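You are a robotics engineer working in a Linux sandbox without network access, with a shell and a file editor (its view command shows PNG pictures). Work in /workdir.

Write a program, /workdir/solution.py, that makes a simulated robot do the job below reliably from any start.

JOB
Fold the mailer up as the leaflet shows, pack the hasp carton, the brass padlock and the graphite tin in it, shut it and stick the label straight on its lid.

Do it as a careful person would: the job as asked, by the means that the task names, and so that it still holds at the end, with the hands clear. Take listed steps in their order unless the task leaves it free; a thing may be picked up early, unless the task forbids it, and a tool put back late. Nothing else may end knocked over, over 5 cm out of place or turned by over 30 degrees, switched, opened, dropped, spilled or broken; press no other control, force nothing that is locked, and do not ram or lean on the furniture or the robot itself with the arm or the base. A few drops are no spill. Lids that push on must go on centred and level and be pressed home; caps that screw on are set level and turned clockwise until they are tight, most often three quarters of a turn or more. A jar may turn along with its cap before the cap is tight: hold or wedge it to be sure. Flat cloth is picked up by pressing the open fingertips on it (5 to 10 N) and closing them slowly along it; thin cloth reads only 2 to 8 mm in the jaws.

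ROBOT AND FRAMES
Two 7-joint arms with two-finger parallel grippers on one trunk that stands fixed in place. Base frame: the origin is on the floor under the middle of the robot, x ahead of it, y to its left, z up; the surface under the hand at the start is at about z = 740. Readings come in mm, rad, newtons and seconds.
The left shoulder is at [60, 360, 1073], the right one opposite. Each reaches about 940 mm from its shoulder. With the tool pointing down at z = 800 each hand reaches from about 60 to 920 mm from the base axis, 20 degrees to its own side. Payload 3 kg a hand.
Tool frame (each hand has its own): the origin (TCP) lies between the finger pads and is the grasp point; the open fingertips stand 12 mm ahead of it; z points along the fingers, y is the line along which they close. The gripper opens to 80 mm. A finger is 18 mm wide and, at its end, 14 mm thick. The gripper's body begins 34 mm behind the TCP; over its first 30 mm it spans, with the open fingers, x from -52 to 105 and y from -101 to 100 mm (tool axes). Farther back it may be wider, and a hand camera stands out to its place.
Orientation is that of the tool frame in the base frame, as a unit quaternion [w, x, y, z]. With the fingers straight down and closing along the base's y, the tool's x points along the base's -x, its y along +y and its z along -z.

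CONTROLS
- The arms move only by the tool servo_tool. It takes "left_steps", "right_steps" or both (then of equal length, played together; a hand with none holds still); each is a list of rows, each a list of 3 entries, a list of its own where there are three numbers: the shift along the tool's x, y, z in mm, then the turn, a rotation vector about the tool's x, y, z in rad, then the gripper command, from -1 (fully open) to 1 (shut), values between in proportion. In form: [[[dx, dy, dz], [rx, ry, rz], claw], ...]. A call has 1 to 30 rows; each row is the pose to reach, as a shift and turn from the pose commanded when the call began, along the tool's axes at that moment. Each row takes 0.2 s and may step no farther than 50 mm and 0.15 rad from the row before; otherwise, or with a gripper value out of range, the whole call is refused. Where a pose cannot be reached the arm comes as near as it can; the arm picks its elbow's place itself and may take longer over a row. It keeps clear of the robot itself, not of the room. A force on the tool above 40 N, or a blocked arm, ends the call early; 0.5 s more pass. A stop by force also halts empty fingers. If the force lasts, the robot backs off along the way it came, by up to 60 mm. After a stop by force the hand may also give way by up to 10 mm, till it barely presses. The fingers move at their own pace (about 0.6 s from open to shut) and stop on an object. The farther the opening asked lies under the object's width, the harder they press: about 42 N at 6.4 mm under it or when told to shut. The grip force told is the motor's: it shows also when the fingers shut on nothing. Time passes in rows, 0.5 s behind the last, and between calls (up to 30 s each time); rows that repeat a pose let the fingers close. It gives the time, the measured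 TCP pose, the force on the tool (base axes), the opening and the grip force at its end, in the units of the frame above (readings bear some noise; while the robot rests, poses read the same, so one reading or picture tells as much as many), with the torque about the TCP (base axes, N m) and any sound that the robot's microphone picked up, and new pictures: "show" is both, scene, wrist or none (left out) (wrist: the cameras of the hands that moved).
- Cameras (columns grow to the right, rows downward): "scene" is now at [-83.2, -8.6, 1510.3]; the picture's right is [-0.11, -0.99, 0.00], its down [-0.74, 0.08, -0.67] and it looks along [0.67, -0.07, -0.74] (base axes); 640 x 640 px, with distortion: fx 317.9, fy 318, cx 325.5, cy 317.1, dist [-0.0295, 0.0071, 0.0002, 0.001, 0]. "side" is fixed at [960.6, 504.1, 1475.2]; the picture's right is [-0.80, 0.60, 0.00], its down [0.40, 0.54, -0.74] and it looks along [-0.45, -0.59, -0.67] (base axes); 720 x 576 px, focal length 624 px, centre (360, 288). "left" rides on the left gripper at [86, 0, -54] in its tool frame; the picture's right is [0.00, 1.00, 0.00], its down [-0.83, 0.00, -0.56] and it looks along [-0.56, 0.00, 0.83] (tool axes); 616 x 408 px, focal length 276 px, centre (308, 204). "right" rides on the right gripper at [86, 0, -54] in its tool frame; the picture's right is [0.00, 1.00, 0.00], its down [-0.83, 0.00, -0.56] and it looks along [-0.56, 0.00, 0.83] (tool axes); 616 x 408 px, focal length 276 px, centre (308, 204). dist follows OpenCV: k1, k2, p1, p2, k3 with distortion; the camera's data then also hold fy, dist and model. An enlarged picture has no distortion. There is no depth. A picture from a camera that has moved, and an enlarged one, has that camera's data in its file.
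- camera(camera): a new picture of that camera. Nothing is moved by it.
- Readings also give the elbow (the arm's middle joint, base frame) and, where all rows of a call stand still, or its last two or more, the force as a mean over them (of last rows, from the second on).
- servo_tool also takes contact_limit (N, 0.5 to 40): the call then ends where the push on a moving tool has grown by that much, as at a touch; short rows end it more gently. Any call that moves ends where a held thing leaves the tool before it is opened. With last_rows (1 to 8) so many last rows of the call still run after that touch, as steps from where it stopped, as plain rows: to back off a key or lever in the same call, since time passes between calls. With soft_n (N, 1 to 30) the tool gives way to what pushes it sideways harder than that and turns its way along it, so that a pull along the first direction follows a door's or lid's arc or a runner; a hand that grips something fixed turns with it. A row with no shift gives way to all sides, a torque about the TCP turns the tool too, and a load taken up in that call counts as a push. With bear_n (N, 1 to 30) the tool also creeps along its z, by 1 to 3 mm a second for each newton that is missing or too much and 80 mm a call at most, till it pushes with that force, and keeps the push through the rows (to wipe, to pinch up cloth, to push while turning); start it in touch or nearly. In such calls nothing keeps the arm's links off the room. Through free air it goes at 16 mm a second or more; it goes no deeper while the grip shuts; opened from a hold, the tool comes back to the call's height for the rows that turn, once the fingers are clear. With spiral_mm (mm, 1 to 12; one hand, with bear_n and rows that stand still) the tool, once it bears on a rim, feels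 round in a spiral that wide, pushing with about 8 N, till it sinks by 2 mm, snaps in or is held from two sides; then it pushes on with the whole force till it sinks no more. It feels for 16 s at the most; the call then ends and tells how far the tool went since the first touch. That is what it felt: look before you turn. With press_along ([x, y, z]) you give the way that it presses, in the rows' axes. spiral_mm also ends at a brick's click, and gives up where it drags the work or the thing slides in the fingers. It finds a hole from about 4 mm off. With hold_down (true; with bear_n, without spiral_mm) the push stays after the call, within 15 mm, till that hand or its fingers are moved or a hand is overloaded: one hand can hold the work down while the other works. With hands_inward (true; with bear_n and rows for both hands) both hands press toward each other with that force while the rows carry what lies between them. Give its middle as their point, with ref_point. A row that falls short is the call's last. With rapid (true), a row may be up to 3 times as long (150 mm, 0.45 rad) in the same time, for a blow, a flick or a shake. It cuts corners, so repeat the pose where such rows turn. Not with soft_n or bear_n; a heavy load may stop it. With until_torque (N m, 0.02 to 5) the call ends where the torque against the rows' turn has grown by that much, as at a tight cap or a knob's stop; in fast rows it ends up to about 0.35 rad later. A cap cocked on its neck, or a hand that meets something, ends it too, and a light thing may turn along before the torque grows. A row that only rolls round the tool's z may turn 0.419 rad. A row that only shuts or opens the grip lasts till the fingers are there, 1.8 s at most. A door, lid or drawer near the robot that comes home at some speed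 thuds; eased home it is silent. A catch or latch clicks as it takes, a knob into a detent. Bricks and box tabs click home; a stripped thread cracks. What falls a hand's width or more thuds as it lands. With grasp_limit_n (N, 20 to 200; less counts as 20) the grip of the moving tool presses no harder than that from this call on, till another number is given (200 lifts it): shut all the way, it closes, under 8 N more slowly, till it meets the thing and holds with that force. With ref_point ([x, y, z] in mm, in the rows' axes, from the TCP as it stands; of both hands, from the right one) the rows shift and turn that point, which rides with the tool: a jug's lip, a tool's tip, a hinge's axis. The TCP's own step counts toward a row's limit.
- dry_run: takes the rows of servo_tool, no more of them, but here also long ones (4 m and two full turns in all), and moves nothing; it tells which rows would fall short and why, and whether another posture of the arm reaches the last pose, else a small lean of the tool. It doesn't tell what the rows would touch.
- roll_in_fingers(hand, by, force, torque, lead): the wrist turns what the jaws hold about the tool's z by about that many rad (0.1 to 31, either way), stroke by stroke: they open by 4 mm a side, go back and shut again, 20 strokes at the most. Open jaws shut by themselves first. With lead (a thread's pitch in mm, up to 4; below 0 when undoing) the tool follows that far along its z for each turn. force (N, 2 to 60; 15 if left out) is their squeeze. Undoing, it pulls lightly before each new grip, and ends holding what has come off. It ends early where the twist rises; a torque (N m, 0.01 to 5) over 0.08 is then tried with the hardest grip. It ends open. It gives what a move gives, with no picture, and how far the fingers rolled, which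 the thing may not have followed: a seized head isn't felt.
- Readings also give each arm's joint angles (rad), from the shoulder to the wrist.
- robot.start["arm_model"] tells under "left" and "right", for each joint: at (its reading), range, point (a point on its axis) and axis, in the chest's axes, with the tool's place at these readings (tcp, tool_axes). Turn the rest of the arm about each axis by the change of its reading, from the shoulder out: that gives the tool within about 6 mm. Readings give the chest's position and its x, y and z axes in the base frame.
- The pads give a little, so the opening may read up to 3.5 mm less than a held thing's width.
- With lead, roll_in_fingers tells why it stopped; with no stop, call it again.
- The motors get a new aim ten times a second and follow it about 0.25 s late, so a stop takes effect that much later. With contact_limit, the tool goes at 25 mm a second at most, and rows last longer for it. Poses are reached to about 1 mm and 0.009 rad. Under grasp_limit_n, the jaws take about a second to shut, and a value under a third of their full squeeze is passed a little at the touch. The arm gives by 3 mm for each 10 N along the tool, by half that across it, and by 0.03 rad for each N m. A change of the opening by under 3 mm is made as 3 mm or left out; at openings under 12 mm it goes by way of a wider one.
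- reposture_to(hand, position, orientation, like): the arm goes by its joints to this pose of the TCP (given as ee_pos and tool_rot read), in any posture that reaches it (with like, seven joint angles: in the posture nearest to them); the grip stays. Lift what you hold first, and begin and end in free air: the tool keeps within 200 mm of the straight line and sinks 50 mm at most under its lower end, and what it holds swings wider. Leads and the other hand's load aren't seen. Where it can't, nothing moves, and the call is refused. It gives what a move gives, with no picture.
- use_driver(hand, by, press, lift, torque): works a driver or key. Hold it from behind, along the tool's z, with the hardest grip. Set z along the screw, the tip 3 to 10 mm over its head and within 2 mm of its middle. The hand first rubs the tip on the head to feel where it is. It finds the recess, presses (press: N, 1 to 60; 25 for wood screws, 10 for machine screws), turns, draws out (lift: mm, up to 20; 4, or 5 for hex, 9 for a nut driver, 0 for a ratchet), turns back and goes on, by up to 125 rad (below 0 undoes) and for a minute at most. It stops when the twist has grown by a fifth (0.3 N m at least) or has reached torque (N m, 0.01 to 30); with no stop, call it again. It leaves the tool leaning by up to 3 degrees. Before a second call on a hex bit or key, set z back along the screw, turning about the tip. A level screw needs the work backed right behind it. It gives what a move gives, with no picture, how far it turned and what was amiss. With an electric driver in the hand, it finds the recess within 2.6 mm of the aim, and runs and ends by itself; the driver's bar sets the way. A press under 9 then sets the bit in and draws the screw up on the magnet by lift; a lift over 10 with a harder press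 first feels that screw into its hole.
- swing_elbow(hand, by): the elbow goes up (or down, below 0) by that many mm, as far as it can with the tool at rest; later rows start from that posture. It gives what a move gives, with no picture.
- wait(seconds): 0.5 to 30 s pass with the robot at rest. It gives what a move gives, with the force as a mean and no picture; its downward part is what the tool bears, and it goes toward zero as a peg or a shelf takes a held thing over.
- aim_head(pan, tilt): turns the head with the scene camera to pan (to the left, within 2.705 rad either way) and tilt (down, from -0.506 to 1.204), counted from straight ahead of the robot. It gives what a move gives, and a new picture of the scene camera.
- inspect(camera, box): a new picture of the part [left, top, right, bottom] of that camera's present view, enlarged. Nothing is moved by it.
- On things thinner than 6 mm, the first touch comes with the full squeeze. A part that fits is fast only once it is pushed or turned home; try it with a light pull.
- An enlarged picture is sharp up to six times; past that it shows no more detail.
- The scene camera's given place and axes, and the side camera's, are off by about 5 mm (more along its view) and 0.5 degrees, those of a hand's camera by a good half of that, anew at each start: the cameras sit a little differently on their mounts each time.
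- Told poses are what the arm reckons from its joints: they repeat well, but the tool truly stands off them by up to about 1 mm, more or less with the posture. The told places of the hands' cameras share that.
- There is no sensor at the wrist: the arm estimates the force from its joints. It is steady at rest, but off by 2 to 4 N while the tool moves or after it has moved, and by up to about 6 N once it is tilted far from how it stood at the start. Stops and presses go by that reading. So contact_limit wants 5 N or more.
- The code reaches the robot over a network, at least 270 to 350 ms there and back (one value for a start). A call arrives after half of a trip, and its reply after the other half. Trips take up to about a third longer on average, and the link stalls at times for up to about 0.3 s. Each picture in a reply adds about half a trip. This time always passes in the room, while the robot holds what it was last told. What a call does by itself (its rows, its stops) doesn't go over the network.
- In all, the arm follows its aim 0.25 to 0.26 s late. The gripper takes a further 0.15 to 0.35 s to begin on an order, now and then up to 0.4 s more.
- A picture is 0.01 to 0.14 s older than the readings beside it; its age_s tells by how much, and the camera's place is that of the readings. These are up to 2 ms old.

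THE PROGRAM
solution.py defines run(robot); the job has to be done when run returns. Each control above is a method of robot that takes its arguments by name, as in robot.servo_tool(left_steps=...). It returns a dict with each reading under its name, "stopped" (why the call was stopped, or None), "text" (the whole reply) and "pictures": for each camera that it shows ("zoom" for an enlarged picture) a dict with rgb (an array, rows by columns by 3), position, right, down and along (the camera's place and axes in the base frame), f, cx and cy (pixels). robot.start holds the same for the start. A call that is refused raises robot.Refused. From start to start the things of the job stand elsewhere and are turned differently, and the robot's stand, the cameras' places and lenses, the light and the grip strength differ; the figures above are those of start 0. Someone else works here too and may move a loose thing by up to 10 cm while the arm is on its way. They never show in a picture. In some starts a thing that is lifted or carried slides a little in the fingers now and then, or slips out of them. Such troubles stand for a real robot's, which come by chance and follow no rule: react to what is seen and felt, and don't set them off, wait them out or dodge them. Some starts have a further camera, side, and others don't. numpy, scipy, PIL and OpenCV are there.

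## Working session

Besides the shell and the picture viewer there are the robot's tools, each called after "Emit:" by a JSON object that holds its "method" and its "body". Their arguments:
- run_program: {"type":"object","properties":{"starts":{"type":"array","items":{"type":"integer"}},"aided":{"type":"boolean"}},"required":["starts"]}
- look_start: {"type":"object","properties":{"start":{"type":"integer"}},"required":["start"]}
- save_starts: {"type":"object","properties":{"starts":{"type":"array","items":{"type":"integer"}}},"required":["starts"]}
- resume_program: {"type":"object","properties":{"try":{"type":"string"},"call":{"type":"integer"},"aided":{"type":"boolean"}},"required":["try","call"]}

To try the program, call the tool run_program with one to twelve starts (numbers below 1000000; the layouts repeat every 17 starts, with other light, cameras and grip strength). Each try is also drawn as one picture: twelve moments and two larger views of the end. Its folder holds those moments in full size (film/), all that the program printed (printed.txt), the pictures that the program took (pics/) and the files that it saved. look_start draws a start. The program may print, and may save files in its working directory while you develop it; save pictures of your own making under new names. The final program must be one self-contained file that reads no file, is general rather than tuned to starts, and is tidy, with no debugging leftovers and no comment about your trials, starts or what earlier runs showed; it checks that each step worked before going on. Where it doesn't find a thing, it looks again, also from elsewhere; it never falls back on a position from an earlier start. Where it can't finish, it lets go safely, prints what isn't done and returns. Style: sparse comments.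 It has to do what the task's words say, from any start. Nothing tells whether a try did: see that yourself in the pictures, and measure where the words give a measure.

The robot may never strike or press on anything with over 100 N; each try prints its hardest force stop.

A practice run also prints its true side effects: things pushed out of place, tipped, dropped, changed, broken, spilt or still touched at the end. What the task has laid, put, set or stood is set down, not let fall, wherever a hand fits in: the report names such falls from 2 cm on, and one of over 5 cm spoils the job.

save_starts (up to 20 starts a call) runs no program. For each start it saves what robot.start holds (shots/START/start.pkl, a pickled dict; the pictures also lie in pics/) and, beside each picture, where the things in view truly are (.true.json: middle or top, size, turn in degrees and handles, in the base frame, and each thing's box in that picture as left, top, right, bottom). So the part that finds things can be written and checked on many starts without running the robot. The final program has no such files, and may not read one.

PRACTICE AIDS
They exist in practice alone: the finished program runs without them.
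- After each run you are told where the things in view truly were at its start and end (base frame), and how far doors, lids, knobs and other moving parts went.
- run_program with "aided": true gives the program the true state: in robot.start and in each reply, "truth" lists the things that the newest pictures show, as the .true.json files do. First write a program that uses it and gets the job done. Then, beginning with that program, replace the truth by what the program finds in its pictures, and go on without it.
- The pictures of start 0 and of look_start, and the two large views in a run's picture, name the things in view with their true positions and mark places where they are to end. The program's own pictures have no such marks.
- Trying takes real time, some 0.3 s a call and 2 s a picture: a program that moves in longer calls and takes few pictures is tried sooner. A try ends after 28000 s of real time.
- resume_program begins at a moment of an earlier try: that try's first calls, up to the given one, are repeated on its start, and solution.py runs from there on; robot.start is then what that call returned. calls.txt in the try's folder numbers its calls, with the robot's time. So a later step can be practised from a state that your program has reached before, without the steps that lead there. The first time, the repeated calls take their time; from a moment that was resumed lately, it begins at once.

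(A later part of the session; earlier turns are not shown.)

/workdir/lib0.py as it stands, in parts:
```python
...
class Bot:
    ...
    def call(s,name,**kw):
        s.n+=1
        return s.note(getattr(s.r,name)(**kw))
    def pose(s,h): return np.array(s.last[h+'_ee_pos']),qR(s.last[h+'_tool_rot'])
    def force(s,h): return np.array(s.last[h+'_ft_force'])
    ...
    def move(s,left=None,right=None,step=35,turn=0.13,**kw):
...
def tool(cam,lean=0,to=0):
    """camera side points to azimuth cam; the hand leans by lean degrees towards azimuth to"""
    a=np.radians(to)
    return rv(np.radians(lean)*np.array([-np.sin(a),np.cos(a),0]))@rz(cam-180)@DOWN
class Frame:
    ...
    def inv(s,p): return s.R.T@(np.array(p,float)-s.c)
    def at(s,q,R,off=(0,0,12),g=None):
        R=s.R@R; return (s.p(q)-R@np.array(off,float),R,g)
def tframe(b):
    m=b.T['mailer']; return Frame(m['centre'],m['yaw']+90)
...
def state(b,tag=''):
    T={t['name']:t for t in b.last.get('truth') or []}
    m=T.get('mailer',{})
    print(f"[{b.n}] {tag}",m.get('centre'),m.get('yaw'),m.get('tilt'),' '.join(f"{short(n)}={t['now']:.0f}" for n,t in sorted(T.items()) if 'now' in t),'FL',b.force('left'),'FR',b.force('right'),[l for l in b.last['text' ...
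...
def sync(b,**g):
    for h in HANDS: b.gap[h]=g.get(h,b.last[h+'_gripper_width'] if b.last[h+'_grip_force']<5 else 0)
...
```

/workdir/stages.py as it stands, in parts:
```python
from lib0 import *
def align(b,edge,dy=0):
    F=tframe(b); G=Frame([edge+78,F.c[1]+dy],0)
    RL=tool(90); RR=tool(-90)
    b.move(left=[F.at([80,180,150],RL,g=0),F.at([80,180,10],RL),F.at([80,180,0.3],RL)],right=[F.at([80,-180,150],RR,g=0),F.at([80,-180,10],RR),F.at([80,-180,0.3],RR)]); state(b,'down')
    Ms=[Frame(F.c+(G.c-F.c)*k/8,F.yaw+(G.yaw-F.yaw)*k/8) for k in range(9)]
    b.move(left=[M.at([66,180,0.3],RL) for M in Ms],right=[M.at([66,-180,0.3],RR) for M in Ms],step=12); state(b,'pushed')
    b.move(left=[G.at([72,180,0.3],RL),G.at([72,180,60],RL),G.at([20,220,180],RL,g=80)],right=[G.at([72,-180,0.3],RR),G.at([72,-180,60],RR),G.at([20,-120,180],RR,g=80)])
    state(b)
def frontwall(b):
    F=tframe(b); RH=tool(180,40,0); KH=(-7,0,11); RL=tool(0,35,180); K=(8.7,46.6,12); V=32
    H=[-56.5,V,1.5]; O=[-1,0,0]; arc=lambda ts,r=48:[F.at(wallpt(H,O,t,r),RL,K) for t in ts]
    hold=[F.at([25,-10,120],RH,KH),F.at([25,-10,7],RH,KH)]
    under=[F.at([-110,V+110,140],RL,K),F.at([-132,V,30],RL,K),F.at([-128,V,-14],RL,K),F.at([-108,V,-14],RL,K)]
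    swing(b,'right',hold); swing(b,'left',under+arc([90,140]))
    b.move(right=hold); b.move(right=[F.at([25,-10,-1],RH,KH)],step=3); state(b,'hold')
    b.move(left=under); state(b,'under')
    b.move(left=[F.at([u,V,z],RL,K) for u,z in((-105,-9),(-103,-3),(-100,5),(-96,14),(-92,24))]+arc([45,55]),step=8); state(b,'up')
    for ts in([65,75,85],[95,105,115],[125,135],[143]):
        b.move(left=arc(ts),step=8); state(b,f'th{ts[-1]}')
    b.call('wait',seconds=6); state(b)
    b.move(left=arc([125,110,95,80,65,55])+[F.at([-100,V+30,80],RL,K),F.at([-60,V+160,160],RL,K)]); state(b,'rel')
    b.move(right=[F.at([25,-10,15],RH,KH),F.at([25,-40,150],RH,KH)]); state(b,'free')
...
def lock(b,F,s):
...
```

Emit:
{"method": "run_program", "body": {"starts": [16], "aided": true}}

```text
start 16: the program ran to its end; ended at 5 s after 1 calls; force stops 1, the hardest at 40 N; side effects: lo label is still touched; picture: runs/035_start16/film.png
truly, at the start (base frame, mm): mailer middle [541.0, -78.0, 741.0], turned -81.0 degrees; hasp carton middle [680.0, 253.0, 757.0], turned -69.0 degrees; mailer inside top [545.0, -78.0, 743.0], turned -81.0 degrees; brass padlock middle [613.0, 232.0, 757.0], turned 12.0 degrees; graphite tin middle [749.0, 275.0, 757.0], turned -72.0 degrees; label middle [675.0, -374.0, 816.0], turned -122.0 degrees; mailer right back ear middle [641.0, -179.0, 741.0], turned to 0.0 degrees (shut 90.0, open 0.0); mailer right lid wing middle [725.0, -155.0, 741.0], turned to 0.0 degrees (shut 90.0, open 0.0); mailer right wall top middle [564.0, -231.0, 741.0], turned to 0.0 degrees (shut 90.0, open 0.0); mailer right outer wall middle [559.0, -199.0, 741.0], turned to -0.0 degrees (shut 90.0, open 0.0); mailer right inner wall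 middle [569.0, -263.0, 741.0], turned to 0.0 degrees (shut 90.0, open 0.0); mailer back wall middle [625.0, -65.0, 741.0], turned to -0.0 degrees (shut 90.0, open 0.0); label feeder middle [725.0, -405.0, 777.0], turned -122.0 degrees; order board middle [680.0, 253.0, 744.0], turned -72.0 degrees; mailer lid middle [708.0, -53.0, 741.0], turned to -0.0 degrees (shut 90.0, open 0.0); mailer right front ear middle [475.0, -204.0, 741.0], turned to -0.0 degrees (shut 90.0, open 0.0)
truly, at the end (base frame, mm): mailer middle [541.0, -78.0, 741.0], turned -81.0 degrees; hasp carton middle [680.0, 253.0, 757.0], turned -69.0 degrees; mailer inside top [545.0, -78.0, 743.0], turned -81.0 degrees; brass padlock middle [613.0, 232.0, 757.0], turned 12.0 degrees; graphite tin middle [749.0, 275.0, 757.0], turned -72.0 degrees; label middle [675.0, -375.0, 810.0], turned -122.0 degrees; mailer right back ear middle [641.0, -179.0, 741.0], turned to 0.0 degrees (shut 90.0, open 0.0); mailer left back ear middle [607.0, 48.0, 741.0], turned to 0.0 degrees (shut 90.0, open 0.0); mailer left inner wall middle [513.0, 106.0, 741.0], turned to 0.0 degrees (shut 90.0, open 0.0); mailer right inner wall middle [569.0, -263.0, 741.0], turned to 0.0 degrees (shut 90.0, open 0.0); mailer left wall top middle [518.0, 75.0, 741.0], turned to 0.0 degrees (shut 90.0, open 0.0); mailer right wall top middle [564.0, -231.0, 741.0], turned to 0.0 degrees (shut 90.0, open 0.0); mailer left outer wall middle [522.0, 43.0, 741.0], turned to -0.0 degrees (shut 90.0, open 0.0); mailer right outer wall middle [559.0, -199.0, 741.0], turned to -0.0 degrees (shut 90.0, open 0.0); mailer right lid wing middle [725.0, -155.0, 741.0], turned to 0.0 degrees (shut 90.0, open 0.0); mailer left lid wing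 middle [694.0, 49.0, 741.0], turned to 0.0 degrees (shut 90.0, open 0.0)
truly, parts that move: mailer right back ear turns from 90 (shut) to 0 (open) degrees: 0 at the start, 0 to 0 on the way, 0 at the end; mailer right lid wing turns from 90 (shut) to 0 (open) degrees: 0 at the start, 0 to 0 on the way, 0 at the end; mailer right wall top turns from 90 (shut) to 0 (open) degrees: 0 at the start, 0 to 0 on the way, 0 at the end; mailer right outer wall turns from 90 (shut) to 0 (open) degrees: -0 at the start, -0 to -0 on the way, -0 at the end; mailer right inner wall turns from 90 (shut) to 0 (open) degrees: 0 at the start, 0 to 0 on the way, 0 at the end; mailer back wall turns from 90 (shut) to 0 (open) degrees: -0 at the start, -0 to -0 on the way, -0 at the end; mailer lid turns from 90 (shut) to 0 (open) degrees: -0 at the start, -0 to -0 on the way, -0 at the end; mailer right front ear turns from 90 (shut) to 0 (open) degrees: -0 at the start, -0 to -0 on the way, -0 at the end
```

```bash
cd /workdir; ./lg | grep -v -E "link|ear|swing" | tail -50; ./mont 3 520 't*R.png'
```

```text
 stopped: stopped in row 19 (right hand): the force on the tool passed its limit at 40 N (the readings are from after th
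[1] ABORT [541, -78, 741] -81 0 FL [1.5 0.2 1.5] FR [-0.7 0.5 -0.6] 
total calls: 1 4.8 s servo_toolTraceback (most recent call last):
  File "/workdir/./mont", line 17, in <module>
    cv2.imwrite('tmp/a.png',np.vstack(rows))
                            ~~~~~~~~~^^^^^^
    return _nx.concatenate(arrs, 0, dtype=dtype, casting=casting)
           ~~~~~~~~~~~~~~~^^^^^^^^^^^^^^^^^^^^^^^^^^^^^^^^^^^^^^^
ValueError: need at least one array to concatenate
```

```bash
cd /workdir; ./lg 025 | head -12; head -5 runs/025*/calls.txt; cat runs/025*/printed.txt | head; cat runs/035*/printed.txt | head -20; cat runs/035*/log.txt
```

```text
[1] down [541, -78, 741] -81 0 FL [ 1. -0.4 0.7] FR [-3. -0.3 2.3] 
[2] pushed [497, -77, 742] -90 0 FL [1.1 0. 0.1] FR [-1. 0.3 -1.2] 
[3] [497, -77, 742] -90 0 FL [-0.3 0. -0.6] FR [-0.1 0. -0.1] 
MARK aligned 3
 swing right margin 0.90 like [0.22, 0.62, 0.25, 1.71, 0.15, 1.46, 0.4] got [0.222, 0.625, 0.246, 1.709, 0.152, 1.461, 0.4] off [-0.5 0.2 -0.1] 3.2s 
 swing left margin 0.28 like [-0.49, -0.18, 1.14, 2.75, -1.68, 0.21, -0.83] got [-0.424, -0.157, 1.07, 2.752, -1.682, 0.23, -0.841] off [ 0.3 0.1 -0.3] 3.3s 
[7] hold [497, -77, 741] -90 0 FL [ 1.8 1.4 -0.6] FR [-6.3 -4.1 17.3] 
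[8] under [497, -77, 741] -90 0 FL [0.2 1. 0. ] FR [-6.4 -4.1 17.8] 
[9] up [500, -77, 745] -90 4 BW=4 FW=43 LOW=1 ROW=1 FL [-2.8 0.9 -3.5] FR [ 0.7 -4. 19.5] 
[10] th85 [500, -77, 741] -90 0 FW=79 LFE=1 LOW=1 ROW=1 FL [-3.7 -0.1 -1.2] FR [ 2. -3.1 14.6] 
[11] th115 [500, -77, 741] -90 0 FW=109 LFE=1 LOW=1 ROW=1 FL [-3.7 0.5 0.2] FR [ 1.8 -3.9 14.5] 
[12] th135 [500, -77, 741] -90 0 FW=131 FL [-1.9 0.8 4.1] FR [ 2. -3.6 14.5] 
1 4.5 s servo_tool
2 7.4 s servo_tool
3 10.0 s servo_tool
4 13.2 s reposture_to
5 16.5 s reposture_to
  stopped: stopped in row 19 (right hand): the force on the tool passed its limit at 40 N (the readings are from after th
[1] ABORT [541.0, -78.0, 741.0] -81.0 0 LBE=0 LIW=0 LLW=0 LOW=-0 LWT=0 RBE=0 RIW=0 RLW=0 ROW=-0 RWT=0 FL [1.5 0.2 1.5] FR [-0.7  0.5 -0.6] 
```

View /workdir/runs/035_start16/film.png

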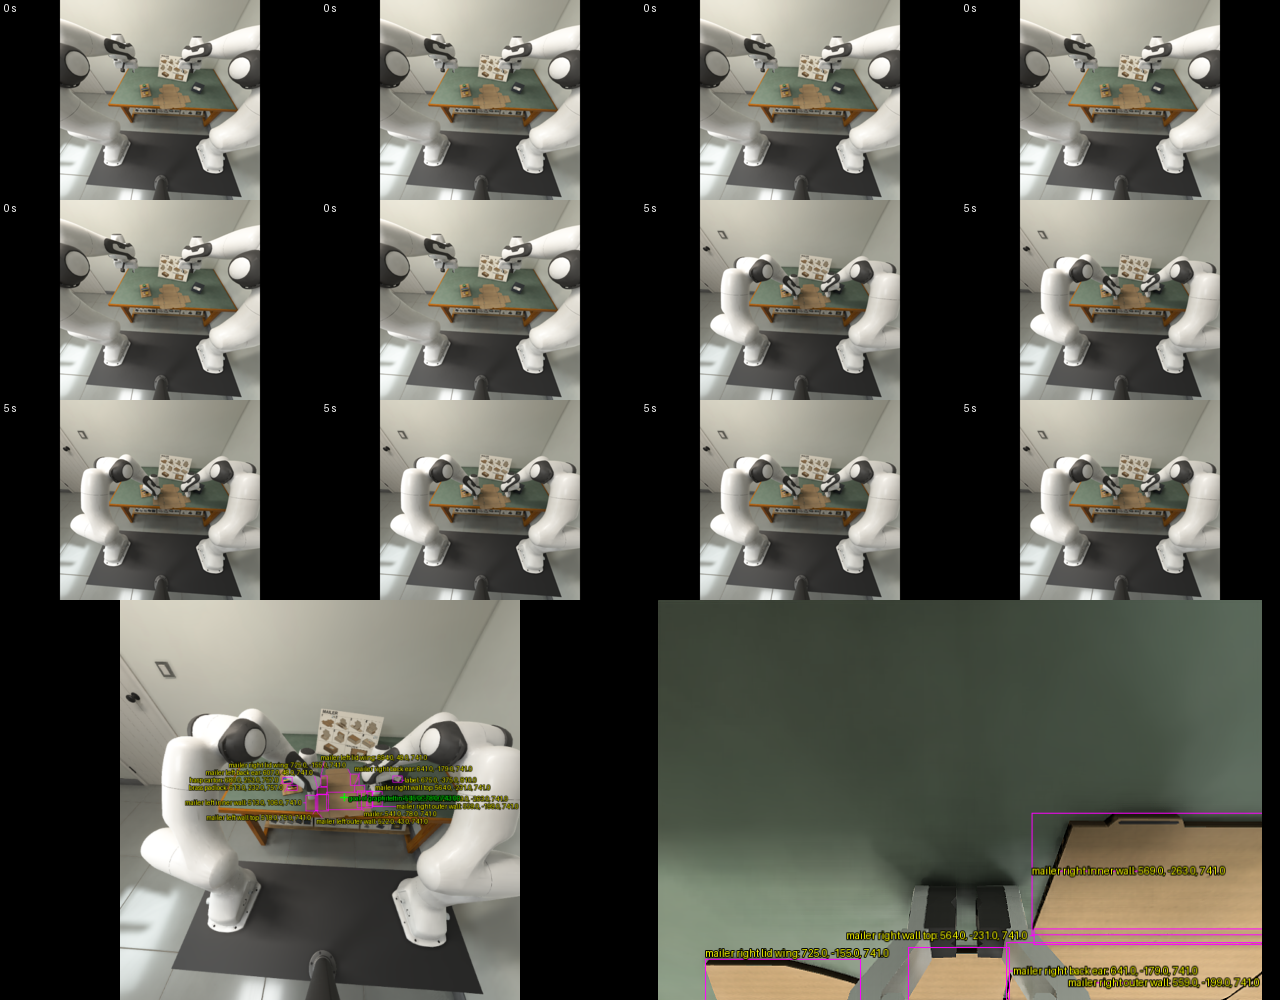

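```bash
cd /workdir; python3 - <<'E'
s=open('stages.py').read()
i=s.index("def align"); j=s.index("def frontwall")
s=s[:i]+'''def align(b,edge,dy=0):
    F=tframe(b); G=Frame([edge+78,F.c[1]+dy],0)
    L=lambda M,u,z:M.at([u,168,z],tool(90),g=0); R=lambda M,u,z:M.at([u,-165,z],tool(-90,25,90),(-5.7,0,12),0)
    b.move(left=[L(F,80,z) for z in(150,10,0.3)],right=[R(F,80,z) for z in(150,10,0.3)]); state(b,'down')
    Ms=[Frame(F.c+(G.c-F.c)*k/8,F.yaw+(G.yaw-F.yaw)*k/8) for k in range(9)]
    b.move(left=[L(M,66.8,0.3) for M in Ms],right=[R(M,66.8,0.3) for M in Ms],step=12); state(b,'pushed')
    b.move(left=[L(G,72,0.3),L(G,72,60),G.at([20,220,180],tool(90),g=80)],right=[R(G,72,0.3),R(G,72,60),G.at([20,-120,180],tool(-90),g=80)])
    state(b)
'''+s[j:]
open('stages.py','w').write(s)
E
```

```text
(no output)
```

Emit:
{"method": "run_program", "body": {"starts": [16], "aided": true}}

```text
start 16: the program ran to its end; ended at 171 s after 82 calls; force stops 0; side effects: lo box front is still touched; picture: runs/036_start16/film.png
truly, at the start (base frame, mm): mailer middle [541.0, -78.0, 741.0], turned -81.0 degrees; hasp carton middle [680.0, 253.0, 757.0], turned -69.0 degrees; mailer inside top [545.0, -78.0, 743.0], turned -81.0 degrees; brass padlock middle [613.0, 232.0, 757.0], turned 12.0 degrees; graphite tin middle [749.0, 275.0, 757.0], turned -72.0 degrees; label middle [675.0, -374.0, 816.0], turned -122.0 degrees; mailer right back ear middle [641.0, -179.0, 741.0], turned to 0.0 degrees (shut 90.0, open 0.0); mailer right lid wing middle [725.0, -155.0, 741.0], turned to 0.0 degrees (shut 90.0, open 0.0); mailer right wall top middle [564.0, -231.0, 741.0], turned to 0.0 degrees (shut 90.0, open 0.0); mailer right outer wall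 middle [559.0, -199.0, 741.0], turned to -0.0 degrees (shut 90.0, open 0.0); mailer right inner wall middle [569.0, -263.0, 741.0], turned to 0.0 degrees (shut 90.0, open 0.0); mailer back wall middle [625.0, -65.0, 741.0], turned to -0.0 degrees (shut 90.0, open 0.0); label feeder middle [725.0, -405.0, 777.0], turned -122.0 degrees; order board middle [680.0, 253.0, 744.0], turned -72.0 degrees; mailer lid middle [708.0, -53.0, 741.0], turned to -0.0 degrees (shut 90.0, open 0.0); mailer right front ear middle [475.0, -204.0, 741.0], turned to -0.0 degrees (shut 90.0, open 0.0)
truly, at the end (base frame, mm): mailer middle [503.0, -72.0, 742.0], turned -90.0 degrees; hasp carton middle [680.0, 253.0, 757.0], turned -69.0 degrees; mailer inside top [507.0, -72.0, 743.0], turned -90.0 degrees; brass padlock middle [613.0, 232.0, 757.0], turned 12.0 degrees; graphite tin middle [749.0, 275.0, 757.0], turned -72.0 degrees; label middle [675.0, -374.0, 816.0], turned -122.0 degrees; mailer left front ear middle [446.0, 43.0, 769.0], turned to -0.2 degrees (shut 90.0, open 0.0); mailer right inner wall middle [503.0, -176.0, 805.0], turned to 71.8 degrees (shut 90.0, open 0.0); mailer front wall middle [446.0, -72.0, 770.0], turned to 89.6 degrees (shut 90.0, open 0.0); mailer right wall top middle [503.0, -202.0, 790.0], turned to 34.1 degrees (shut 90.0, open 0.0); mailer left outer wall middle [503.0, 51.0, 742.0], turned to 0.7 degrees (shut 90.0, open 0.0); mailer right back ear middle [542.0, -164.0, 774.0], turned to 84.8 degrees (shut 90.0, open 0.0); mailer right front ear middle [471.0, -164.0, 769.0], turned to 86.3 degrees (shut 90.0, open 0.0); mailer right lid wing middle [602.0, -175.0, 845.0], turned to -0.8 degrees (shut 90.0, open 0.0); mailer right outer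 wall middle [503.0, -184.0, 764.0], turned to 51.3 degrees (shut 90.0, open 0.0); mailer left wall top middle [503.0, 83.0, 743.0], turned to 7.3 degrees (shut 90.0, open 0.0)
truly, parts that move: mailer right back ear turns from 90 (shut) to 0 (open) degrees: 0 at the start, -7.6 to 148.7 on the way, 84.8 at the end; mailer right lid wing turns from 90 (shut) to 0 (open) degrees: 0 at the start, -1.3 to 3.3 on the way, -0.8 at the end; mailer right wall top turns from 90 (shut) to 0 (open) degrees: 0 at the start, 0 to 65.5 on the way, 34.1 at the end; mailer right outer wall turns from 90 (shut) to 0 (open) degrees: -0 at the start, -0 to 91 on the way, 51.3 at the end; mailer right inner wall turns from 90 (shut) to 0 (open) degrees: 0 at the start, 0 to 123.3 on the way, 71.8 at the end; mailer back wall turns from 90 (shut) to 0 (open) degrees: -0 at the start, -0.3 to 139.8 on the way, 81.3 at the end; mailer lid turns from 90 (shut) to 0 (open) degrees: -0 at the start, -38.9 to 19.2 on the way, -19 at the end; mailer right front ear turns from 90 (shut) to 0 (open) degrees: -0 at the start, -3.6 to 148.6 on the way, 86.3 at the end
```

```bash
cd /workdir; ./lg | grep -v -E "link|ear|swing" | tail -60; ./mont 3 520 't*R.png'
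```

```text
[38] over [501, -72, 742] -91 1 FW=80 LBE=-1 LIW=1 LWT=7 L=-20 RBE=-1 RLW=-1 FL [-0.2 0. -0.1] FR [ 0.5 -0.5 -0.4] 
[39] held [500, -73, 742] -91 1 FW=76 LBE=-1 LIW=1 LWT=7 L=-19 RBE=-1 RLW=-1 FL [ 0.3 -0.1 0. ] FR [ 1.5 1. -0.1] 
[41] free [502, -72, 742] -90 0 BW=76 FW=89 LBE=-1 LIW=1 LWT=7 RBE=-1 RLW=-1 FL [ 2.1 0.3 -0.7] FR [-0.1 -0.4 -0.4] 
MARK back 41
[43] rolled [503, -57, 804] -90 25 BW=75 FW=89 LBE=-1 LIW=6 LOW=2 LWT=17 L=-19 RFE=-1 FL [ 1.2 -1.6 2.5] FR [ 1.4 -1.5 1. ] 
[45] behind [503, -57, 804] -90 25 FW=89 LBE=-1 LOW=2 LWT=17 RBE=-1 RLW=-1 FL [1.5 0.1 3.9] FR [-0.2 -1. 0.1] 
[49] [503, -56, 804] -90 25 BW=79 FW=89 LOW=2 LWT=17 RBE=147 RFE=-1 RLW=-1 FL [ 2. -1.3 5. ] FR [-1.2 -0.5 0.2] 
[50] rel [503, -56, 804] -90 25 FW=89 LOW=2 LWT=17 RBE=85 RFE=-1 RLW=-1 FL [ 3.6 -0.3 4.4] FR [-0.9 -0.2 -0.7] 
[51] before [503, -56, 804] -90 25 FW=89 LBE=-1 LIW=6 LOW=2 LWT=17 RFE=-1 FL [1.1 1.7 5. ] FR [ 0.5 -0.5 -1.3] 
[55] [503, -56, 804] -90 25 FW=89 LBE=-1 LOW=2 LWT=17 RBE=85 RFE=148 FL [2.2 0.9 5.4] FR [-1.7 -0.3 -1. ] 
[56] rel [503, -56, 804] -90 25 FW=89 LBE=-1 LOW=2 LWT=17 RBE=85 RFE=86 FL [ 2.8 -0.4 4.6] FR [-1.6 -0.7 -1.4] 
[58] under [503, -56, 804] -90 25 BW=76 FW=89 LBE=-1 LIW=6 LOW=2 LWT=17 FL [ 2.1 -0.2 5. ] FR [ 0. -0.8 0.1] 
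[113, 121, 127]
[59] e10 [503, -58, 800] -90 23 BW=76 FW=89 LBE=-1 LIW=5 LOW=2 LWT=16 RIW=4 ROW=8 RWT=4 FL [2.3 0.8 3.8] FR [ 0.2 -0.3 -0.5] 
[132, 136, 139]
[60] e30 [503, -60, 792] -90 20 FW=89 LBE=-1 LOW=2 LWT=14 RBE=85 RFE=86 RIW=8 ROW=24 RWT=9 FL [1.3 2.2 1.9] FR [-0.7 -2.3 0.2] 
[142, 144, 144]
[61] e50 [503, -63, 784] -90 17 FW=90 LBE=-1 LOW=2 LWT=12 RBE=85 RFE=86 RIW=7 ROW=45 RWT=8 FL [2.9 2. 0.4] FR [ 0.2 -1.6 1.1] 
[138, 131, 124]
[62] e65 [503, -67, 774] -90 13 FW=89 LOW=2 LWT=9 RBE=85 RFE=87 RIW=5 RLW=-1 ROW=63 RWT=6 FL [ 1.5 0.6 -1.5] FR [-1.6 -0.8 0. ] 
[112, 100, 88]
[63] e80 [503, -70, 759] -90 7 FW=88 LOW=2 LWT=7 RBE=86 RFE=88 RIW=4 RLW=-1 ROW=80 RWT=5 FL [-0.4 1.2 0.5] FR [-0.1 -2.6 1.2] 
[72, 54, 37]
[64] e97 [504, -70, 742] -89 0 FW=89 LOW=1 LWT=7 RBE=91 RFE=91 RIW=9 RLW=-1 ROW=90 RWT=19 FL [-0.8 4.8 -0.2] FR [-2.4 -3.2 10.2] 
MARK outer 65
[66] tent(102, 49, 35, 35) [504, -69, 741] -89 0 FW=89 LOW=1 LWT=7 RBE=97 RFE=107 RIW=8 RLW=-1 ROW=91 RWT=54 FL [-2. 6.5 4. ] FR [-0.6 -5.3 2.1] 
35.3 0
[67] tent(96, 47, 50, 35) [504, -70, 742] -89 0 FW=90 LOW=1 LWT=7 RBE=98 RFE=98 RIW=10 RLW=-1 ROW=91 RWT=59 FL [ 1.1 1.7 -0.2] FR [ 0. -2.3 1.7] 
50.2 0
[68] tent(95.5, 42, 50, 20) [504, -71, 741] -89 0 BW=76 FW=90 LOW=1 LWT=7 RBE=100 RFE=93 RIW=31 ROW=90 RWT=66 FL [ 2. 2.2 -0.6] FR [-0.1 -0.5 4. ] 
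50.2 0
[69] tent(95.5, 32, 45, 8) [503, -71, 742] -90 0 BW=76 FW=90 LOW=1 LWT=7 RBE=94 RFE=90 RIW=72 ROW=90 RWT=55 FL [ 2.6 0.2 -2.4] FR [-0.8 0.2 1.7] 
45.2 0.3
 stopped: stopped in row 4 (right hand): the held thing left the tool; the commanded pose is now the measured one
[70] tent(95.5, 24, 30, 0) [503, -72, 742] -90 0 BW=76 FW=89 LOW=1 LWT=7 RBE=89 RFE=89 RIW=104 ROW=89 RWT=44 FL [-0.4 -1.9 0.5] FR [-0.6 2.3 -0.4] 
31 3.9
 stopped: stopped in row 1 (right hand): the held thing left the tool; the commanded pose is now the measured one
[71] tent(95.5, 24, 30, 0) [503, -72, 742] -90 0 BW=77 FW=90 LOW=1 LWT=7 RBE=89 RFE=89 RIW=104 ROW=89 RWT=44 FL [-0.1 -0.3 -0.4] FR [-0.9 1. -0.3] 
30.4 2.3
[72] tent(95.5, 24, 22, 0) [503, -72, 742] -90 0 BW=77 FW=90 LOW=1 LWT=7 RBE=89 RFE=90 RIW=112 ROW=89 RWT=44 FL [-0.3 0. -1.1] FR [-2.6 2. 10.2] 
24.4 16.3
[73] tent(95.5, 24, 16, 0) [503, -73, 742] -90 0 BW=78 FW=90 LOW=1 LWT=7 RBE=89 RFE=90 RIW=116 ROW=90 RWT=46 FL [ 2.4 -3.2 -3. ] FR [-2.6 3.9 7.9] 
19.1 22.3
[74] tent(95.5, 24, 10, 0) [503, -73, 742] -90 0 BW=79 FW=90 LOW=1 LWT=7 RBE=90 RFE=90 RIW=123 ROW=90 RWT=51 FL [-0.1 -2.6 0.3] FR [-2.8 0.1 6.2] 
11.6 16.4
[75] shut [503, -72, 742] -90 0 BW=80 FW=90 LOW=1 LWT=7 RBE=90 RFE=90 RIW=123 ROW=90 RWT=56 FL [-0.2 -0.9 -0.4] FR [-1. 0.9 4.1] 
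8.9 int angles: [0.494, 0.424, -0.061, 2.419, 0.07, 0.298, 0.37]
right_elbow: [243, -267, 1327]
right joints allow a turn about the tool's z of: [0.524, -4.887]
chest position: [-0.1, 0, 1073.1]
chest axes: [[1, 0, 0.0001], [0, 1, 0], [-0.0001, 0, 1]]
head pan, tilt: [0.056, 0.892]
[77] wiggle [503, -72, 742] -90 0 BW=81 FW=90 LOW=1 LWT=7 RBE=90 RFE=90 RIW=122 ROW=90 RWT=57 FL [ 0.4 -3.2 0.4] FR [-0.2 1. 4.3] 
8.6
[78] wiggle [503, -72, 742] -90 0 BW=81 FW=90 LOW=1 LWT=7 RBE=90 RFE=90 RIW=121 ROW=90 RWT=58 FL [ 0.7 -1.9 0.4] FR [0.9 2.6 4.7] 
8.6
[79] wiggle [503, -72, 742] -90 0 BW=81 FW=90 LOW=1 LWT=7 RBE=90 RFE=90 RIW=121 ROW=90 RWT=59 FL [ 0.3 -2.2 0.7] FR [0.6 3.2 3.6] 
8.9
[81] off [503, -72, 742] -90 0 FW=90 LOW=1 LWT=7 RBE=85 RFE=86 RIW=72 RLW=-1 ROW=51 RWT=34 FL [ 0.5 0.7 -0.4] FR [-0.8 -1. -0.2] 
total calls: 82 170.7 s inspect
```

```bash
cd /workdir
cat > solution.py <<'E'
import sys; sys.path.insert(0,'/workdir')
from stages import *
@dev
def run(b):
    sync(b); F=tframe(b); s=-1; h='right'; b.gap[h]=10; state(b); print(b.last[h+'_gripper_width'],F.inv(b.pose(h)[0]))
    p0,R=b.pose(h)
    def show(t): state(b,t); print(b.last[h+'_gripper_width'],b.last[h+'_grip_force'],F.inv(b.pose(h)[0]))
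    for dz in(3,6,9,12,15,18):
        b.move(right=[(p0-[0,0,dz],R,10)]*2); show(f'dz{dz}')
        if b.force(h)[2]>25: break
    p=p0-[0,0,dz]
    for i in range(3):
        b.move(right=[(p+F.R@[0,d,0],R,10) for d in(3,-3,3,-3,3,-3,0)]); show('wiggle')
    for i in range(2):
        b.move(right=[(p,R,g) for g in(18,18,18,10,10,10)]); show('chew')
    b.call('wait',seconds=4); show('wait')
    b.move(right=[(p0,R,30)]*3); b.move(right=[(p0+[0,0,90],R,40)]); state(b,'off')
E
```

```text
(no output)
```

Emit:
{"method": "resume_program", "body": {"try": "036_start16", "call": 74, "aided": true}}

```text
start 16: the program ran to its end; ended at 188 s after 14 calls; force stops 0; side effects: lo box front is still touched; picture: runs/037_start16/film.png
truly, at the start (base frame, mm): mailer middle [541.0, -78.0, 741.0], turned -81.0 degrees; hasp carton middle [680.0, 253.0, 757.0], turned -69.0 degrees; mailer inside top [545.0, -78.0, 743.0], turned -81.0 degrees; brass padlock middle [613.0, 232.0, 757.0], turned 12.0 degrees; graphite tin middle [749.0, 275.0, 757.0], turned -72.0 degrees; label middle [675.0, -374.0, 816.0], turned -122.0 degrees; mailer right back ear middle [641.0, -179.0, 741.0], turned to 0.0 degrees (shut 90.0, open 0.0); mailer right lid wing middle [725.0, -155.0, 741.0], turned to 0.0 degrees (shut 90.0, open 0.0); mailer right wall top middle [564.0, -231.0, 741.0], turned to 0.0 degrees (shut 90.0, open 0.0); mailer right outer wall middle [559.0, -199.0, 741.0], turned to -0.0 degrees (shut 90.0, open 0.0); mailer right inner wall middle [569.0, -263.0, 741.0], turned to 0.0 degrees (shut 90.0, open 0.0); mailer back wall middle [625.0, -65.0, 741.0], turned to -0.0 degrees (shut 90.0, open 0.0); label feeder middle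 [725.0, -405.0, 777.0], turned -122.0 degrees; order board middle [680.0, 253.0, 744.0], turned -72.0 degrees; mailer lid middle [708.0, -53.0, 741.0], turned to -0.0 degrees (shut 90.0, open 0.0); mailer right front ear middle [475.0, -204.0, 741.0], turned to -0.0 degrees (shut 90.0, open 0.0)
truly, at the end (base frame, mm): mailer middle [503.0, -72.0, 742.0], turned -90.0 degrees; hasp carton middle [680.0, 253.0, 757.0], turned -69.0 degrees; mailer inside top [507.0, -72.0, 743.0], turned -90.0 degrees; brass padlock middle [613.0, 232.0, 757.0], turned 12.0 degrees; graphite tin middle [749.0, 275.0, 757.0], turned -72.0 degrees; label middle [675.0, -374.0, 816.0], turned -122.0 degrees; mailer left front ear middle [446.0, 42.0, 769.0], turned to -0.2 degrees (shut 90.0, open 0.0); mailer right inner wall middle [504.0, -175.0, 803.0], turned to 71.4 degrees (shut 90.0, open 0.0); mailer front wall middle [446.0, -72.0, 770.0], turned to 89.6 degrees (shut 90.0, open 0.0); mailer right wall top middle [504.0, -202.0, 790.0], turned to 38.4 degrees (shut 90.0, open 0.0); mailer left outer wall middle [503.0, 50.0, 742.0], turned to 0.6 degrees (shut 90.0, open 0.0); mailer right back ear middle [542.0, -164.0, 774.0], turned to 84.8 degrees (shut 90.0, open 0.0); mailer right lid wing middle [602.0, -175.0, 845.0], turned to -0.8 degrees (shut 90.0, open 0.0); mailer right front ear middle [472.0, -164.0, 769.0], turned to 86.4 degrees (shut 90.0, open 0.0); mailer right outer wall middle [504.0, -184.0, 764.0], turned to 51.3 degrees (shut 90.0, open 0.0); mailer left wall top middle [503.0, 83.0, 743.0], turned to 7.3 degrees (shut 90.0, open 0.0)
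truly, parts that move: mailer right back ear turns from 90 (shut) to 0 (open) degrees: 0 at the start, -7.6 to 148.7 on the way, 84.8 at the end; mailer right lid wing turns from 90 (shut) to 0 (open) degrees: 0 at the start, -1.3 to 3.3 on the way, -0.8 at the end; mailer right wall top turns from 90 (shut) to 0 (open) degrees: 0 at the start, 0 to 69.5 on the way, 38.4 at the end; mailer right outer wall turns from 90 (shut) to 0 (open) degrees: -0 at the start, -0 to 91 on the way, 51.3 at the end; mailer right inner wall turns from 90 (shut) to 0 (open) degrees: 0 at the start, 0 to 123.3 on the way, 71.4 at the end; mailer back wall turns from 90 (shut) to 0 (open) degrees: -0 at the start, -0.3 to 139.8 on the way, 81.7 at the end; mailer lid turns from 90 (shut) to 0 (open) degrees: -0 at the start, -38.9 to 19.2 on the way, -19 at the end; mailer right front ear turns from 90 (shut) to 0 (open) degrees: -0 at the start, -3.6 to 148.6 on the way, 86.4 at the end
```

```bash
cd /workdir; ./lg
```

```text
[0] [503, -73, 742] -90 0 BW=79 FW=90 LOW=1 LWT=7 RBE=90 RFE=90 RIW=123 ROW=90 RWT=51 FL [-0.1 -2.6 0.3] FR [-2.8 0.1 6.2] 
11.6 [ 0.1 -88.5 38.4]
[1] dz3 [503, -73, 742] -90 0 BW=80 FW=90 LOW=1 LWT=7 RBE=90 RFE=90 RIW=122 ROW=90 RWT=53 FL [ 1.6 -3.4 -2.6] FR [-3.6 0.2 11.1] 
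10.9 9.9 [ 0.1 -88.7 37.3]
[2] dz6 [503, -73, 742] -90 0 BW=81 FW=90 LOW=1 LWT=7 RBE=90 RFE=90 RIW=122 ROW=90 RWT=55 FL [ 0.6 -2.3 -2.6] FR [0.3 2.4 5. ] 
10.9 3.9 [ 0. -88.9 32.3]
[3] dz9 [503, -72, 742] -90 0 BW=81 FW=90 LOW=1 LWT=7 RBE=90 RFE=90 RIW=121 ROW=90 RWT=56 FL [ 1.4 -3.2 -3.8] FR [-0.6 2.3 7.7] 
10.6 3 [ -0.3 -89. 30.2]
[4] dz12 [503, -72, 742] -90 0 BW=81 FW=90 LOW=1 LWT=7 RBE=90 RFE=90 RIW=120 ROW=90 RWT=58 FL [ 0.5 -2.3 -2. ] FR [-2.7 1.6 13.2] 
10.6 2.7 [ -0.1 -89. 30. ]
 stopped: stopped in row 1 (right hand): the held thing left the tool; the commanded pose is now the measured one
[5] dz15 [503, -72, 742] -90 0 BW=82 FW=90 LOW=1 LWT=7 RBE=90 RFE=90 RIW=119 ROW=90 RWT=60 FL [ 2.4 1. -0.2] FR [-1.1 1.6 0.5] 
9.9 0.9 [ 0.1 -89.2 29.8]
[6] dz18 [503, -72, 742] -90 0 BW=82 FW=89 LOW=1 LWT=7 RBE=90 RFE=90 RIW=114 ROW=90 RWT=65 FL [ 2.3 1.5 -0.4] FR [-8.2 -2.4 21.7] 
10.2 3.2 [ 0.5 -88.6 29.6]
[7] wiggle [503, -72, 742] -90 0 BW=82 FW=89 LOW=1 LWT=7 RBE=90 RFE=90 RIW=110 ROW=90 RWT=69 FL [2.3 1.3 0.2] FR [-8.2 -2.2 21.8] 
10.6 3.6 [ 0.8 -88.4 29.2]
[8] wiggle [504, -72, 742] -90 0 BW=83 FW=89 LOW=1 LWT=7 RBE=90 RFE=90 RIW=109 ROW=90 RWT=69 FL [ 1.4 2. -0.3] FR [-5.8 -2.7 21.2] 
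10.6 3.4 [ 1. -88.5 29.2]
[9] wiggle [504, -72, 742] -90 0 BW=83 FW=89 LOW=1 LWT=7 RBE=90 RFE=90 RIW=109 ROW=90 RWT=70 FL [ 1.6 1.7 -0.1] FR [-5.6 -3.2 20.7] 
10.6 3.9 [ 1. -88.6 29.2]
[10] chew [503, -72, 742] -90 0 BW=82 FW=90 LOW=1 LWT=7 RBE=90 RFE=90 RIW=114 ROW=90 RWT=64 FL [-0.1 0.8 1. ] FR [-0.4 -0.9 -0.6] 
10.2 1.9 [ 0.8 -88.7 29.7]
[11] chew [503, -72, 742] -90 0 BW=82 FW=90 LOW=1 LWT=7 RBE=90 RFE=90 RIW=116 ROW=90 RWT=62 FL [ 0.3 -1.8 0.1] FR [-1. 0.9 1.8] 
10.6 1.5 [ 0.8 -88.9 29.9]
[12] wait [503, -72, 742] -90 0 BW=82 FW=90 LOW=1 LWT=7 RBE=90 RFE=90 RIW=116 ROW=90 RWT=62 FL [ 0.6 1.7 -1.3] FR [-1.7 0.2 2.2] 
10.6 1 [ 1. -88.7 29.8]
[14] off [503, -72, 742] -90 0 FW=90 LOW=1 LWT=7 RBE=85 RFE=86 RIW=72 RLW=-1 ROW=51 RWT=38 FL [ 1. -0.5 -2.1] FR [ 0.1 -0.4 -0.1] 
total calls: 88 187.5 s servo_tool
```

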